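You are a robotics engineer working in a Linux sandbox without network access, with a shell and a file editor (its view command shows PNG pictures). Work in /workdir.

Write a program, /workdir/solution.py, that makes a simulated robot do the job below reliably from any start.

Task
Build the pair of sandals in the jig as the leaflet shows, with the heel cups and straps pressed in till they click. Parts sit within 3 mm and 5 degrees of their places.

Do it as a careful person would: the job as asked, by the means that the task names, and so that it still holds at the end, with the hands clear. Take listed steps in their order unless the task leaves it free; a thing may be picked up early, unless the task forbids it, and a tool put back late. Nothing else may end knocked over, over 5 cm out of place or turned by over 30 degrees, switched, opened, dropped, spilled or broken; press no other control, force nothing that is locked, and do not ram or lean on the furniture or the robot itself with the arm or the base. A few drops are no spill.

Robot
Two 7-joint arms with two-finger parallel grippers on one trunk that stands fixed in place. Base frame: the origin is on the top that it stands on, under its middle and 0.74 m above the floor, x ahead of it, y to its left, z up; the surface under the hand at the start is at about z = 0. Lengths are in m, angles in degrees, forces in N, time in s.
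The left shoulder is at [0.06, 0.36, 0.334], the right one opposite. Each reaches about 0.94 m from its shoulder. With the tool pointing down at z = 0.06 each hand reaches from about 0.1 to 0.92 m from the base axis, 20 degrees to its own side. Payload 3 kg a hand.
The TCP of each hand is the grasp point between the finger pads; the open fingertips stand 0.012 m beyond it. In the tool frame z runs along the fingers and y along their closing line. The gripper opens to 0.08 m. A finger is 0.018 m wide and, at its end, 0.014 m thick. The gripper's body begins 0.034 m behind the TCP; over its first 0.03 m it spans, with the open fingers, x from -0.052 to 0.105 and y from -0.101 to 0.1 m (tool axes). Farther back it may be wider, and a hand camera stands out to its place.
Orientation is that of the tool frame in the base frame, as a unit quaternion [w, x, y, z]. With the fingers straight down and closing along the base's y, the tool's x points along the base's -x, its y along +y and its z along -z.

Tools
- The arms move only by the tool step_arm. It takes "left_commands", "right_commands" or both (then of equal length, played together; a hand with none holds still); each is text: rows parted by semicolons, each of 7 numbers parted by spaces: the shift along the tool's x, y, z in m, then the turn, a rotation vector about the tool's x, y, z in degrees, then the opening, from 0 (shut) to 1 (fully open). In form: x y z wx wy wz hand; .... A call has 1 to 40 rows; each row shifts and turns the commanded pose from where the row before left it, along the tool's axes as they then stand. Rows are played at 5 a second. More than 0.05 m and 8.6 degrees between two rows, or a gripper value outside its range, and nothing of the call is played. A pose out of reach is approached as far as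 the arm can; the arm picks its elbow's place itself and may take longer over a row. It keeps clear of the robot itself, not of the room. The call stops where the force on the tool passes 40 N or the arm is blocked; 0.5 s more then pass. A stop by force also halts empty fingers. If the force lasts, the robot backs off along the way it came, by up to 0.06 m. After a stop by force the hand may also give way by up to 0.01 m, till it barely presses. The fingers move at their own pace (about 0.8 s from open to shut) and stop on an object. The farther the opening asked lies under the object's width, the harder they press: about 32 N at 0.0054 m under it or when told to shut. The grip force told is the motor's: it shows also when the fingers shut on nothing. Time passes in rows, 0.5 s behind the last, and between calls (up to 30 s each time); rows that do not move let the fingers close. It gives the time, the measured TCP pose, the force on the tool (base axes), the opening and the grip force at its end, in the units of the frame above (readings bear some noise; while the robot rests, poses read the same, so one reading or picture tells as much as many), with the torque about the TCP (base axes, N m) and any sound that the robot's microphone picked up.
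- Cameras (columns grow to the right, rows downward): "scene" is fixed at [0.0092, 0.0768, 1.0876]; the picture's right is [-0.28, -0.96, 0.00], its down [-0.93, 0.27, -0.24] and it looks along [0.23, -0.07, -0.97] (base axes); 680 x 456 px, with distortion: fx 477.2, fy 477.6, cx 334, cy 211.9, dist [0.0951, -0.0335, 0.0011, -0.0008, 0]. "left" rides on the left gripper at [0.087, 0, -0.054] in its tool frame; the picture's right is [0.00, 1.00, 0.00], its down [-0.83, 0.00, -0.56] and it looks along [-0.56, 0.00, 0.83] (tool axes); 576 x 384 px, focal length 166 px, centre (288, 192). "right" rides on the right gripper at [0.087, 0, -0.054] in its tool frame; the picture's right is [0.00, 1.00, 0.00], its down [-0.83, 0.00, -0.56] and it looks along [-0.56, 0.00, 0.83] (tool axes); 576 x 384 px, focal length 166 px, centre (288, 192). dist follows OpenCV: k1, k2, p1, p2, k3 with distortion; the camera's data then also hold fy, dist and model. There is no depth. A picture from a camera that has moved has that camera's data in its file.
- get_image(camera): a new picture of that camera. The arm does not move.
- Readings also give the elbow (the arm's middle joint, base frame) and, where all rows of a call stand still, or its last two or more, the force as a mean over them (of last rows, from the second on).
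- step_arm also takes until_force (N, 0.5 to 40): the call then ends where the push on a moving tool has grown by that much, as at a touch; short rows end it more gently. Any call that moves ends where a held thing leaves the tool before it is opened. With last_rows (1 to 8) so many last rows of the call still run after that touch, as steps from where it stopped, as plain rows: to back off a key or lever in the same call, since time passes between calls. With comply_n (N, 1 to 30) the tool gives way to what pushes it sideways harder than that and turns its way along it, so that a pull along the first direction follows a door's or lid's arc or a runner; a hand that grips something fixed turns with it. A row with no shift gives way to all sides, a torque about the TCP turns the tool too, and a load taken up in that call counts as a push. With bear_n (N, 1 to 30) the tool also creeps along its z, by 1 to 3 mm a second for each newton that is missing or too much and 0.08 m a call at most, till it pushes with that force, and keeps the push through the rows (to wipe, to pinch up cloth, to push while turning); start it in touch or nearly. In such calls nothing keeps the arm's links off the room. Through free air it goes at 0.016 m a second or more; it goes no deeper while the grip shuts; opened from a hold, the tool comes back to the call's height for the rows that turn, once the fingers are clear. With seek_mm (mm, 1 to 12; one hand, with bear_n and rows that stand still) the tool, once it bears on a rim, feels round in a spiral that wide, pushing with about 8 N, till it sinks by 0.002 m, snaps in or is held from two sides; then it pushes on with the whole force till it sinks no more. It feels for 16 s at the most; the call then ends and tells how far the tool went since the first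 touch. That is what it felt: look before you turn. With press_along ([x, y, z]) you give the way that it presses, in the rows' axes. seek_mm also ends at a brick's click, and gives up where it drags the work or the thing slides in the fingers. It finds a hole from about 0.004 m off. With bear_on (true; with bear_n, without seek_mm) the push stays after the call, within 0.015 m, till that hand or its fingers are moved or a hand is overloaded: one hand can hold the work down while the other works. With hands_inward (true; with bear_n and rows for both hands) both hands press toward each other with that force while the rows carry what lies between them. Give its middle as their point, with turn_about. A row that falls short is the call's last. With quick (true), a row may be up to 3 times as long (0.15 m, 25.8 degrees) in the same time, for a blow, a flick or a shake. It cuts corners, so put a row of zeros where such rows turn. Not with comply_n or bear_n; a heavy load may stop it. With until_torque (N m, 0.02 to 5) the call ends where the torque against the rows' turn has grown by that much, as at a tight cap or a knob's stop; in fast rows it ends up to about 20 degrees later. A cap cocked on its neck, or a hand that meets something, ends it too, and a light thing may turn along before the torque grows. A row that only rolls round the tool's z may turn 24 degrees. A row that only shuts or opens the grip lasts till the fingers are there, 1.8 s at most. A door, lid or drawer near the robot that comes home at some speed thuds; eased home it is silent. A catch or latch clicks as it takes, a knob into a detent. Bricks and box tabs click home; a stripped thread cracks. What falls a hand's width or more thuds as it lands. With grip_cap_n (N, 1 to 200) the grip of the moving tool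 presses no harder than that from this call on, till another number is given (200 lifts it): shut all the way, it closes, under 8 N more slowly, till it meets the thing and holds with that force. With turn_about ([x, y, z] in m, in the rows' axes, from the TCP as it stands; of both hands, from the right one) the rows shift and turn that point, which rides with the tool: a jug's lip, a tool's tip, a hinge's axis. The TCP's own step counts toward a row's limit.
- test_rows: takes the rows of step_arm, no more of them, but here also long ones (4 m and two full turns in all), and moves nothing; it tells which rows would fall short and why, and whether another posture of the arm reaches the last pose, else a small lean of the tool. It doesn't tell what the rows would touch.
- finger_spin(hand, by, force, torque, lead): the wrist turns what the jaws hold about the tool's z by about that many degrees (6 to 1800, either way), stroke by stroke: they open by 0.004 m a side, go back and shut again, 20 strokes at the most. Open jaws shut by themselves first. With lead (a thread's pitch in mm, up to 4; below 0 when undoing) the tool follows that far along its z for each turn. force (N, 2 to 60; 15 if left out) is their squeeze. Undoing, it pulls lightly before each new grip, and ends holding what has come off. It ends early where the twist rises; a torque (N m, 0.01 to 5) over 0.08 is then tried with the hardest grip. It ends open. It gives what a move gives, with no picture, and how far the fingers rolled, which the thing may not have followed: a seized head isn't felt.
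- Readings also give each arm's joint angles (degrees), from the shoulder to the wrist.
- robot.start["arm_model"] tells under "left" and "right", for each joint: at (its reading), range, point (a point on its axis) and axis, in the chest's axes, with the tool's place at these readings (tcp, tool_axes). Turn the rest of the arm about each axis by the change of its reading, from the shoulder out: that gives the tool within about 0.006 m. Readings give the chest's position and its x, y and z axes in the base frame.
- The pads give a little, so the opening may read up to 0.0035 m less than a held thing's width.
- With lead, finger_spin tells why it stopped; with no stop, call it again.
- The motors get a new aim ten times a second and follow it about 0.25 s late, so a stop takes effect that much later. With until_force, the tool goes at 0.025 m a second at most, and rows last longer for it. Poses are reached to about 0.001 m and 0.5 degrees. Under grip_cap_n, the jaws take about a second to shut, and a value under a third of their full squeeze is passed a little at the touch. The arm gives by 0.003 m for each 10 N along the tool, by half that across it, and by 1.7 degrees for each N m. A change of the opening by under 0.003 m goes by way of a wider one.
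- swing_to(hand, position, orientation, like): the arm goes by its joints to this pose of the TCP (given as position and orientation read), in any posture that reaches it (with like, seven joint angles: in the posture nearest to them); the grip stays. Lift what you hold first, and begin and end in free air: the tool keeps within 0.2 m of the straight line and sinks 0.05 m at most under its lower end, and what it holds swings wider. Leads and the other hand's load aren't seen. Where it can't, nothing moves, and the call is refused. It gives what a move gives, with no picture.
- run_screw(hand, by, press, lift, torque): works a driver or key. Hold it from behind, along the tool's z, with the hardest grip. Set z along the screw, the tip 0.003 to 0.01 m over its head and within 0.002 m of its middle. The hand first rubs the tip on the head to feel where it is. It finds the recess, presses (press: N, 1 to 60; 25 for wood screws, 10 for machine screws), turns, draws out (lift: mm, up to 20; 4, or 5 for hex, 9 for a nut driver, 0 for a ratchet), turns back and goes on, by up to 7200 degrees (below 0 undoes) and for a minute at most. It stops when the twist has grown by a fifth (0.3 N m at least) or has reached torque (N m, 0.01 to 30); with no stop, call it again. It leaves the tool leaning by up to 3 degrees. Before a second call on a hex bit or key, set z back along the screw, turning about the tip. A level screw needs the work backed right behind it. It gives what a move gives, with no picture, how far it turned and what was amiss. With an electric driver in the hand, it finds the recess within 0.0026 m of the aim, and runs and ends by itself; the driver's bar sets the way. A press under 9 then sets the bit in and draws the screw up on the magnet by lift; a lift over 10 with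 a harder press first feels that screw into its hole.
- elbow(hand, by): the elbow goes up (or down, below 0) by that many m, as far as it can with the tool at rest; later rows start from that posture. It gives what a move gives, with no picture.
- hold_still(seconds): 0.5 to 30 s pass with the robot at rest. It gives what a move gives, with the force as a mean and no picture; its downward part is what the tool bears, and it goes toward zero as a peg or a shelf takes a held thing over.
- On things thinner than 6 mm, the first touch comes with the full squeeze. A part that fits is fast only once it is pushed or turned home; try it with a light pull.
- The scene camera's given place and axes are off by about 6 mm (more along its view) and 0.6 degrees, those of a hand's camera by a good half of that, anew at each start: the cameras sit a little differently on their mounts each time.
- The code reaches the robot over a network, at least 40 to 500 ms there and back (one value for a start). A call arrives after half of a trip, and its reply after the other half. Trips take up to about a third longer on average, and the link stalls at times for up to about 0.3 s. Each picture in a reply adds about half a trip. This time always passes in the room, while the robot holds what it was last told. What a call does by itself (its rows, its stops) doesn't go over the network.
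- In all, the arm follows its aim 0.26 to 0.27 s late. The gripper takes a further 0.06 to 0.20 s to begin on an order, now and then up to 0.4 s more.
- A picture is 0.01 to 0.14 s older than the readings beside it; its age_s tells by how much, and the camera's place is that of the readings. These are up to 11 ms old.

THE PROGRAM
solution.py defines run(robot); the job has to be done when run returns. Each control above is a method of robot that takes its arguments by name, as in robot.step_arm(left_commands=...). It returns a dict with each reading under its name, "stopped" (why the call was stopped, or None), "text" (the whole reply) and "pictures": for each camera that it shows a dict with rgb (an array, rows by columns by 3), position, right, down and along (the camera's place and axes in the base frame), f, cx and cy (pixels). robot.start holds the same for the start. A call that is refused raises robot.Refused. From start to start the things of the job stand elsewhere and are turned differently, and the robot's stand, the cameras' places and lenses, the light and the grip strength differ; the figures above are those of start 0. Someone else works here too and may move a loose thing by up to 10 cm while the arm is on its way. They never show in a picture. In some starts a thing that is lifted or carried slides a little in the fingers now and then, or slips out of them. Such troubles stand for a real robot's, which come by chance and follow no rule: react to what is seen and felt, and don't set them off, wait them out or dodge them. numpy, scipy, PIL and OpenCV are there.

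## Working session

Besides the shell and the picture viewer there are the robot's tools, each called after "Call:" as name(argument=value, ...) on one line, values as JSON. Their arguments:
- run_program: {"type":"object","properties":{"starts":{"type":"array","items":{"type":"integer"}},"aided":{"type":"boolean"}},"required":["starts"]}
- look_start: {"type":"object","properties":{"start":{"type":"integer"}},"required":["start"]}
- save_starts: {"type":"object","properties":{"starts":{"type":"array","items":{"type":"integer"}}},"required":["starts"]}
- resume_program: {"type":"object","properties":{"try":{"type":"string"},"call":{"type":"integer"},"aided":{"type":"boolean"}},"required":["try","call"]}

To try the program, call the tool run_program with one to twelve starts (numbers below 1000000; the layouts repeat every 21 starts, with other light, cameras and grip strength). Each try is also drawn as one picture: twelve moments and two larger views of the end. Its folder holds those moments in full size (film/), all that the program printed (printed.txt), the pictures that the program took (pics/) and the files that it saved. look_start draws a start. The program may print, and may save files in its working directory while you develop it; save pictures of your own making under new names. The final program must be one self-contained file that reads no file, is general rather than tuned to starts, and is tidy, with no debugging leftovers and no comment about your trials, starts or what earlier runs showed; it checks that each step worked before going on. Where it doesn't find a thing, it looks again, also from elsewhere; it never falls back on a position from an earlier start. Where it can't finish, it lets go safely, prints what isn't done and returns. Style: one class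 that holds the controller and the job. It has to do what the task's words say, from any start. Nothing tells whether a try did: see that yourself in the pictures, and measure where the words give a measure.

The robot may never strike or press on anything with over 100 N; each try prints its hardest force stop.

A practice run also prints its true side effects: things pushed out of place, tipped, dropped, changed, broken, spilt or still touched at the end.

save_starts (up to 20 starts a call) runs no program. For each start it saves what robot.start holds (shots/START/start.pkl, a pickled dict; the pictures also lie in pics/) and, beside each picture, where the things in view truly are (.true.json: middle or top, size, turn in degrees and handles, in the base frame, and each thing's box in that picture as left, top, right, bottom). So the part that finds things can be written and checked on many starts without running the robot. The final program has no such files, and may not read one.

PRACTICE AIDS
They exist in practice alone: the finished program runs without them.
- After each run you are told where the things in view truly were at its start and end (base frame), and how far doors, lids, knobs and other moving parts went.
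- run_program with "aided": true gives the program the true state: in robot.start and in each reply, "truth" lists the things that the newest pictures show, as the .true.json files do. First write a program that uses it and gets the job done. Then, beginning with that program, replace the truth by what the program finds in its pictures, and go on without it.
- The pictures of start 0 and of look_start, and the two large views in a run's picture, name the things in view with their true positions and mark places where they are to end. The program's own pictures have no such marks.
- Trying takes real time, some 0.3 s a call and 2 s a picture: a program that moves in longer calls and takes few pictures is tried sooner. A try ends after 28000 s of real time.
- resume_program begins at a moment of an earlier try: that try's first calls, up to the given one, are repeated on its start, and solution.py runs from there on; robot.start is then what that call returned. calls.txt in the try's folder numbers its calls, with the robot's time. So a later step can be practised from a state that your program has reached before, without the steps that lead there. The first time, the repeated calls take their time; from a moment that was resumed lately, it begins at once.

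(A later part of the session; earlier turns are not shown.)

Call:
run_program(starts=[1,2,9,12,15,16], aided=true)

```text
start 1: the program ran to its end; ended at 1236 s after 595 calls; force stops 0; side effects: sd toe left is still touched; picture: runs/032_start1/film.png
truly, at the start (base frame, m): left sandal outsole middle [0.412, 0.365, 0.02], turned 0.0 degrees; left sandal midsole middle [0.412, 0.17, 0.022], turned 0.0 degrees; left sandal footbed middle [0.412, 0.268, 0.02], turned 0.0 degrees; heel cushion middle [0.252, 0.145, 0.021], turned -90.0 degrees; right sandal outsole middle [0.412, -0.385, 0.02], turned 0.0 degrees; right sandal midsole middle [0.412, -0.19, 0.022], turned 0.0 degrees; right sandal footbed middle [0.412, -0.288, 0.02], turned 0.0 degrees; heel cushion middle [0.252, -0.165, 0.021], turned -90.0 degrees; heel cup middle [0.184, 0.213, 0.025], turned -31.0 degrees; instep strap middle [0.198, 0.008, 0.016], turned 0.0 degrees; toe strap middle [0.255, 0.473, 0.023], turned -15.0 degrees; heel cup middle [0.209, -0.477, 0.025], turned -113.0 degrees; instep strap middle [0.181, -0.099, 0.01], turned -92.0 degrees; toe strap middle [0.191, -0.347, 0.023], turned 175.0 degrees; sandal leaflet middle [0.639, -0.002, 0.133], turned -91.0 degrees; sandal jig middle [0.367, -0.01, 0.03], turned -90.0 degrees
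truly, at the end (base frame, m): left sandal outsole middle [0.367, 0.043, 0.024], turned 0.0 degrees; left sandal midsole middle [0.367, 0.042, 0.032], turned 1.0 degrees; left sandal footbed middle [0.367, 0.042, 0.039], turned 1.0 degrees; heel cushion middle [0.305, 0.04, 0.04], turned -89.0 degrees; right sandal outsole middle [0.367, -0.063, 0.024], turned 0.0 degrees; right sandal midsole middle [0.367, -0.062, 0.032], turned 0.0 degrees; right sandal footbed middle [0.367, -0.063, 0.039], turned 0.0 degrees; heel cushion middle [0.304, -0.063, 0.04], turned -109.0 degrees; heel cup middle [0.301, 0.042, 0.048], turned 2.0 degrees; toe strap middle [0.421, 0.042, 0.083], turned -180.0 degrees; heel cup middle [0.301, -0.062, 0.048], turned 0.0 degrees; instep strap middle [0.378, -0.067, 0.053], turned 0.0 degrees; toe strap middle [0.419, -0.062, 0.047], turned -179.0 degrees; sandal jig middle [0.367, -0.01, 0.03], turned -90.0 degrees; sandal board middle [0.367, -0.01, 0.015], turned -90.0 degrees; sandal leaflet middle [0.639, -0.002, 0.133], turned -91.0 degrees
Trying again: the right arm found no way to its goal.
Trying again: the right arm found no way to its goal.
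Trying again: the right arm found no way to its goal.
Trying again: the right arm found no way to its goal.
Trying again: the right arm found no way to its goal.
Trying again: the right arm found no way to its goal.
Trying again: the right arm found no way to its goal.
Trying again: the right arm found no way to its goal.
Trying again: the right arm found no way to its goal.
Trying again: the left arm found no way to its goal.
Trying again: the right hand finds no place to look from.
Trying again: the right hand finds no place to look from.
DEV STOP too many troubles
real 1657 s, cpu 349 s

start 2: the program ran to its end; ended at 1064 s after 533 calls; force stops 0; side effects: none; picture: runs/032_start2/film.png
truly, at the start (base frame, m): left sandal outsole middle [0.412, 0.365, 0.02], turned 0.0 degrees; left sandal midsole middle [0.412, 0.17, 0.022], turned 0.0 degrees; left sandal footbed middle [0.412, 0.268, 0.02], turned 0.0 degrees; heel cushion middle [0.252, 0.145, 0.021], turned -90.0 degrees; right sandal outsole middle [0.412, -0.386, 0.02], turned 0.0 degrees; right sandal midsole middle [0.412, -0.191, 0.022], turned 0.0 degrees; right sandal footbed middle [0.412, -0.288, 0.02], turned 0.0 degrees; heel cushion middle [0.252, -0.165, 0.021], turned -90.0 degrees; heel cup middle [0.212, 0.458, 0.025], turned -114.0 degrees; instep strap middle [0.328, 0.498, 0.01], turned 51.0 degrees; toe strap middle [0.178, 0.378, 0.01], turned -10.0 degrees; heel cup middle [0.163, -0.126, 0.025], turned 102.0 degrees; instep strap middle [0.179, -0.223, 0.01], turned -68.0 degrees; toe strap middle [0.189, -0.413, 0.013], turned 180.0 degrees; sandal leaflet middle [0.643, -0.016, 0.133], turned -91.0 degrees
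truly, at the end (base frame, m): left sandal outsole middle [0.368, 0.043, 0.024], turned -1.0 degrees; left sandal midsole middle [0.368, 0.043, 0.032], turned -1.0 degrees; left sandal footbed middle [0.368, 0.043, 0.039], turned -1.0 degrees; right sandal outsole middle [0.366, -0.063, 0.024], turned 0.0 degrees; right sandal midsole middle [0.366, -0.062, 0.032], turned 0.0 degrees; right sandal footbed middle [0.366, -0.063, 0.039], turned 0.0 degrees; heel cup middle [0.301, 0.044, 0.048], turned -1.0 degrees; instep strap middle [0.379, 0.047, 0.053], turned 0.0 degrees; toe strap middle [0.178, 0.378, 0.01], turned -10.0 degrees; heel cup middle [0.3, -0.063, 0.048], turned 0.0 degrees; instep strap middle [0.378, -0.067, 0.053], turned 0.0 degrees; toe strap middle [0.189, -0.413, 0.013], turned 180.0 degrees; white sock tub middle [0.267, 0.682, 0.023], turned -90.0 degrees; sandal board middle [0.367, -0.01, 0.015], turned -90.0 degrees; sandal jig middle [0.367, -0.01, 0.03], turned -90.0 degrees
Trying again: there is no room to grip a toe strap.
Trying again: there is no room to grip a toe strap.
Trying again: there is no room to grip a toe strap.
Trying again: there is no room to grip a toe strap.
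Trying again: there is no room to grip a toe strap.
Trying again: there is no room to grip a toe strap.
Trying again: there is no room to grip a toe strap.
Trying again: there is no room to grip a toe strap.
Trying again: there is no room to grip a toe strap.
Trying again: there is no room to grip a toe strap.
Trying again: there is no room to grip a toe strap.
Trying again: there is no room to grip a toe strap.
DEV STOP too many troubles
real 1621 s, cpu 459 s

start 9: the program ran to its end; ended at 1171 s after 535 calls; force stops 0; side effects: none; picture: runs/032_start9/film.png
truly, at the start (base frame, m): left sandal outsole middle [0.412, 0.315, 0.02], turned 0.0 degrees; left sandal midsole middle [0.412, 0.12, 0.022], turned 0.0 degrees; left sandal footbed middle [0.412, 0.218, 0.02], turned 0.0 degrees; heel cushion middle [0.252, 0.095, 0.021], turned -90.0 degrees; right sandal outsole middle [0.412, -0.436, 0.02], turned 0.0 degrees; right sandal midsole middle [0.412, -0.241, 0.022], turned 0.0 degrees; right sandal footbed middle [0.412, -0.338, 0.02], turned 0.0 degrees; heel cushion middle [0.252, -0.215, 0.021], turned -90.0 degrees; heel cup middle [0.153, 0.001, 0.02], turned 78.0 degrees; instep strap middle [0.17, 0.272, 0.01], turned -101.0 degrees; toe strap middle [0.229, 0.397, 0.011], turned 76.0 degrees; heel cup middle [0.173, -0.043, 0.025], turned 146.0 degrees; instep strap middle [0.169, -0.172, 0.01], turned -86.0 degrees; toe strap middle [0.285, -0.478, 0.029], turned -180.0 degrees; sandal leaflet middle [0.644, -0.036, 0.133], turned -91.0 degrees; sandal jig middle [0.367, -0.06, 0.03], turned -90.0 degrees
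truly, at the end (base frame, m): left sandal outsole middle [0.367, -0.007, 0.024], turned 0.0 degrees; left sandal midsole middle [0.366, -0.008, 0.032], turned 0.0 degrees; left sandal footbed middle [0.366, -0.008, 0.039], turned 0.0 degrees; heel cushion middle [0.303, -0.008, 0.04], turned -51.0 degrees; right sandal outsole middle [0.367, -0.113, 0.024], turned 0.0 degrees; right sandal midsole middle [0.367, -0.112, 0.032], turned 0.0 degrees; right sandal footbed middle [0.368, -0.113, 0.039], turned 0.0 degrees; heel cushion middle [0.304, -0.112, 0.04], turned -89.0 degrees; heel cup middle [0.153, -0.001, 0.02], turned 74.0 degrees; instep strap middle [0.17, 0.272, 0.01], turned -101.0 degrees; toe strap middle [0.229, 0.397, 0.011], turned 76.0 degrees; heel cup middle [0.083, 0.066, 0.02], turned -172.0 degrees; instep strap middle [0.169, -0.172, 0.01], turned -86.0 degrees; toe strap middle [0.285, -0.478, 0.029], turned -180.0 degrees; sandal board middle [0.367, -0.06, 0.015], turned -90.0 degrees; sandal jig middle [0.367, -0.06, 0.03], turned -90.0 degrees
Trying again: the heel cup does not go in.
Trying again: there is no room to grip a heel cup.
Trying again: there is no room to grip a heel cup.
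Trying again: there is no room to grip a heel cup.
Trying again: there is no room to grip a heel cup.
Trying again: there is no room to grip a heel cup.
Trying again: there is no room to grip a heel cup.
Trying again: there is no room to grip a heel cup.
Trying again: there is no room to grip a heel cup.
Trying again: there is no room to grip a heel cup.
Trying again: there is no room to grip a heel cup.
Trying again: there is no room to grip a heel cup.
DEV STOP too many troubles
real 1761 s, cpu 548 s

start 12: the program ran to its end; ended at 1231 s after 693 calls; force stops 0; side effects: none; picture: runs/032_start12/film.png
truly, at the start (base frame, m): left sandal outsole middle [0.412, 0.465, 0.02], turned 0.0 degrees; left sandal midsole middle [0.412, 0.27, 0.022], turned 0.0 degrees; left sandal footbed middle [0.412, 0.368, 0.02], turned 0.0 degrees; heel cushion middle [0.252, 0.245, 0.021], turned -90.0 degrees; right sandal outsole middle [0.412, -0.286, 0.02], turned 0.0 degrees; right sandal midsole middle [0.412, -0.091, 0.022], turned 0.0 degrees; right sandal footbed middle [0.412, -0.188, 0.02], turned 0.0 degrees; heel cushion middle [0.252, -0.065, 0.021], turned -90.0 degrees; instep strap middle [0.18, 0.335, 0.01], turned -130.0 degrees; toe strap middle [0.159, 0.487, 0.023], turned -14.0 degrees; heel cup middle [0.363, -0.385, 0.025], turned -63.0 degrees; instep strap middle [0.191, -0.263, 0.02], turned 0.0 degrees; toe strap middle [0.154, -0.065, 0.023], turned 36.0 degrees; sandal leaflet middle [0.637, 0.09, 0.133], turned -90.0 degrees; sandal jig middle [0.367, 0.09, 0.03], turned -90.0 degrees; sandal board middle [0.367, 0.09, 0.015], turned -90.0 degrees
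truly, at the end (base frame, m): left sandal outsole middle [0.367, 0.143, 0.024], turned 0.0 degrees; left sandal midsole middle [0.368, 0.142, 0.032], turned 0.0 degrees; left sandal footbed middle [0.367, 0.143, 0.039], turned 0.0 degrees; heel cushion middle [0.305, 0.143, 0.04], turned -109.0 degrees; right sandal outsole middle [0.367, 0.037, 0.024], turned 0.0 degrees; right sandal midsole middle [0.367, 0.037, 0.032], turned 0.0 degrees; right sandal footbed middle [0.367, 0.037, 0.039], turned 0.0 degrees; heel cushion middle [0.304, 0.036, 0.04], turned -71.0 degrees; heel cup middle [0.301, 0.142, 0.048], turned 0.0 degrees; instep strap middle [0.378, 0.147, 0.053], turned 179.0 degrees; toe strap middle [0.419, 0.142, 0.047], turned 0.0 degrees; heel cup middle [0.301, 0.037, 0.048], turned 0.0 degrees; instep strap middle [0.378, 0.034, 0.053], turned 1.0 degrees; toe strap middle [0.419, 0.039, 0.047], turned 0.0 degrees
Trying again: the outsole slipped out of the right hand.
Trying again: the outsole slipped out of the right hand.
Trying again: the left arm found no way to its goal.
Trying again: the left arm found no way to its goal.
Trying again: the left arm found no way to its goal.
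Trying again: the right arm found no way to its goal.
Trying again: the toe strap could not be handed over.
Both sandals are built.
real 1774 s, cpu 429 s

start 15: the program ran to its end; ended at 497 s after 283 calls; force stops 0; side effects: none; picture: runs/032_start15/film.png
truly, at the start (base frame, m): left sandal outsole middle [0.412, 0.365, 0.02], turned 0.0 degrees; left sandal midsole middle [0.412, 0.17, 0.022], turned 0.0 degrees; left sandal footbed middle [0.412, 0.268, 0.02], turned 0.0 degrees; heel cushion middle [0.252, 0.145, 0.021], turned -90.0 degrees; right sandal outsole middle [0.412, -0.385, 0.02], turned 0.0 degrees; right sandal midsole middle [0.412, -0.19, 0.022], turned 0.0 degrees; right sandal footbed middle [0.412, -0.288, 0.02], turned 0.0 degrees; heel cushion middle [0.252, -0.165, 0.021], turned -90.0 degrees; heel cup middle [0.181, 0.403, 0.025], turned 119.0 degrees; instep strap middle [0.201, 0.48, 0.01], turned -32.0 degrees; heel cup middle [0.183, -0.29, 0.02], turned 71.0 degrees; instep strap middle [0.176, -0.112, 0.01], turned -63.0 degrees; toe strap middle [0.181, -0.178, 0.023], turned -30.0 degrees; sandal leaflet middle [0.637, -0.01, 0.133], turned -90.0 degrees; sandal jig middle [0.367, -0.01, 0.03], turned -90.0 degrees; sandal board middle [0.367, -0.01, 0.015], turned -90.0 degrees
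truly, at the end (base frame, m): left sandal outsole middle [0.368, 0.044, 0.024], turned -1.0 degrees; left sandal midsole middle [0.367, 0.042, 0.032], turned 0.0 degrees; left sandal footbed middle [0.366, 0.043, 0.039], turned 0.0 degrees; heel cushion middle [0.303, 0.043, 0.04], turned -72.0 degrees; right sandal outsole middle [0.368, -0.062, 0.024], turned 0.0 degrees; right sandal midsole middle [0.366, -0.062, 0.032], turned 0.0 degrees; right sandal footbed middle [0.367, -0.062, 0.039], turned 0.0 degrees; heel cushion middle [0.303, -0.062, 0.04], turned -110.0 degrees; heel cup middle [0.181, 0.403, 0.025], turned 119.0 degrees; instep strap middle [0.201, 0.48, 0.01], turned -32.0 degrees; toe strap middle [0.164, 0.262, 0.023], turned -42.0 degrees; heel cup middle [0.183, -0.29, 0.02], turned 71.0 degrees; toe strap middle [0.181, -0.178, 0.023], turned -30.0 degrees; white sock tub middle [0.267, 0.683, 0.023], turned -90.0 degrees
Trying again: the right arm found no way to its goal.
Trying again: the right arm found no way to its goal.
Trying again: the right arm found no way to its goal.
Trying again: the right arm found no way to its goal.
Trying again: the right arm found no way to its goal.
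Trying again: the right arm found no way to its goal.
Trying again: the right arm found no way to its goal.
Trying again: the right arm found no way to its goal.
Trying again: the right arm found no way to its goal.
Trying again: the right arm found no way to its goal.
Trying again: the right arm found no way to its goal.
Trying again: the right arm found no way to its goal.
DEV STOP too many troubles
real 775 s, cpu 182 s

start 16: the program ran to its end; ended at 661 s after 379 calls; force stops 0; side effects: none; picture: runs/032_start16/film.png
truly, at the start (base frame, m): left sandal outsole middle [0.412, 0.415, 0.02], turned 0.0 degrees; left sandal midsole middle [0.412, 0.22, 0.022], turned 0.0 degrees; left sandal footbed middle [0.412, 0.318, 0.02], turned 0.0 degrees; heel cushion middle [0.252, 0.195, 0.021], turned -90.0 degrees; right sandal outsole middle [0.412, -0.335, 0.02], turned 0.0 degrees; right sandal midsole middle [0.412, -0.14, 0.022], turned 0.0 degrees; right sandal footbed middle [0.412, -0.238, 0.02], turned 0.0 degrees; heel cushion middle [0.252, -0.115, 0.021], turned -90.0 degrees; heel cup middle [0.176, 0.157, 0.025], turned 166.0 degrees; instep strap middle [0.165, 0.058, 0.01], turned 87.0 degrees; toe strap middle [0.183, 0.383, 0.023], turned 34.0 degrees; heel cup middle [0.443, -0.416, 0.025], turned 113.0 degrees; instep strap middle [0.224, -0.395, 0.011], turned -122.0 degrees; toe strap middle [0.149, -0.164, 0.023], turned -54.0 degrees; sandal leaflet middle [0.641, -0.013, 0.133], turned -88.0 degrees; sandal jig middle [0.367, 0.04, 0.03], turned -90.0 degrees
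truly, at the end (base frame, m): left sandal outsole middle [0.368, 0.093, 0.024], turned 0.0 degrees; left sandal midsole middle [0.368, 0.093, 0.032], turned 0.0 degrees; left sandal footbed middle [0.368, 0.092, 0.039], turned 0.0 degrees; heel cushion middle [0.305, 0.092, 0.04], turned -88.0 degrees; right sandal outsole middle [0.367, -0.013, 0.024], turned 0.0 degrees; right sandal midsole middle [0.367, -0.013, 0.032], turned 0.0 degrees; right sandal footbed middle [0.368, -0.013, 0.039], turned 1.0 degrees; heel cushion middle [0.304, -0.015, 0.04], turned -135.0 degrees; heel cup middle [0.301, 0.093, 0.048], turned -1.0 degrees; instep strap middle [0.165, 0.058, 0.01], turned 87.0 degrees; toe strap middle [0.183, 0.383, 0.023], turned 34.0 degrees; heel cup middle [0.301, -0.013, 0.048], turned 0.0 degrees; instep strap middle [0.224, -0.395, 0.011], turned -122.0 degrees; toe strap middle [0.149, -0.164, 0.023], turned -54.0 degrees; white sock tub middle [0.267, 0.732, 0.023], turned -90.0 degrees; sandal leaflet middle [0.641, -0.013, 0.133], turned -88.0 degrees
Trying again: the left arm found no way to its goal.
Trying again: the left arm found no way to its goal.
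Trying again: the left arm found no way to its goal.
Trying again: the left arm found no way to its goal.
Trying again: the left arm found no way to its goal.
Trying again: the left arm found no way to its goal.
Trying again: the left arm found no way to its goal.
Trying again: the left arm found no way to its goal.
Trying again: the left arm found no way to its goal.
Trying again: the left arm found no way to its goal.
Trying again: the left arm found no way to its goal.
Trying again: the left arm found no way to its goal.
DEV STOP too many troubles
real 1121 s, cpu 304 s
```

```bash
cd /workdir; ls; wc -l src/*.py dev/*.py; ls runs | tail -20
```

```text
dev
pics
runs
shots
solution.py
src
start0
v
   209 src/00_head.py
   279 src/10_things.py
   412 src/20_vision.py
   328 src/30_motion.py
   629 src/40_job.py
    14 dev/a1.py
    58 dev/base.py
    31 dev/c1.py
    15 dev/cases.py
    24 dev/crop.py
    13 dev/e1.py
    29 dev/e2.py
    40 dev/e3.py
   107 dev/e4.py
    26 dev/geo.py
    13 dev/guard.py
    21 dev/k1.py
    71 dev/kin.py
    16 dev/layouts.py
    69 dev/log.py
    18 dev/m1.py
    57 dev/m2.py
    57 dev/m2b.py
    16 dev/m3.py
    22 dev/m4.py
    42 dev/m5.py
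    48 dev/m6.py
    25 dev/mock.py
    24 dev/mont.py
    51 dev/off.py
    40 dev/p1.py
    26 dev/p2.py
    25 dev/p3.py
    30 dev/p4.py
     9 dev/plot.py
   110 dev/proto.py
   123 dev/shapefit.py
    14 dev/sub.py
    43 dev/x1.py
    33 dev/x2.py
    19 dev/x3.py
    11 dev/x4.py
  3247 total
029_start6
030_start6
031_start1
031_start10
031_start11
031_start12
031_start14
031_start15
031_start16
031_start2
031_start3
031_start5
031_start7
031_start8
032_start1
032_start12
032_start15
032_start16
032_start2
032_start9
```

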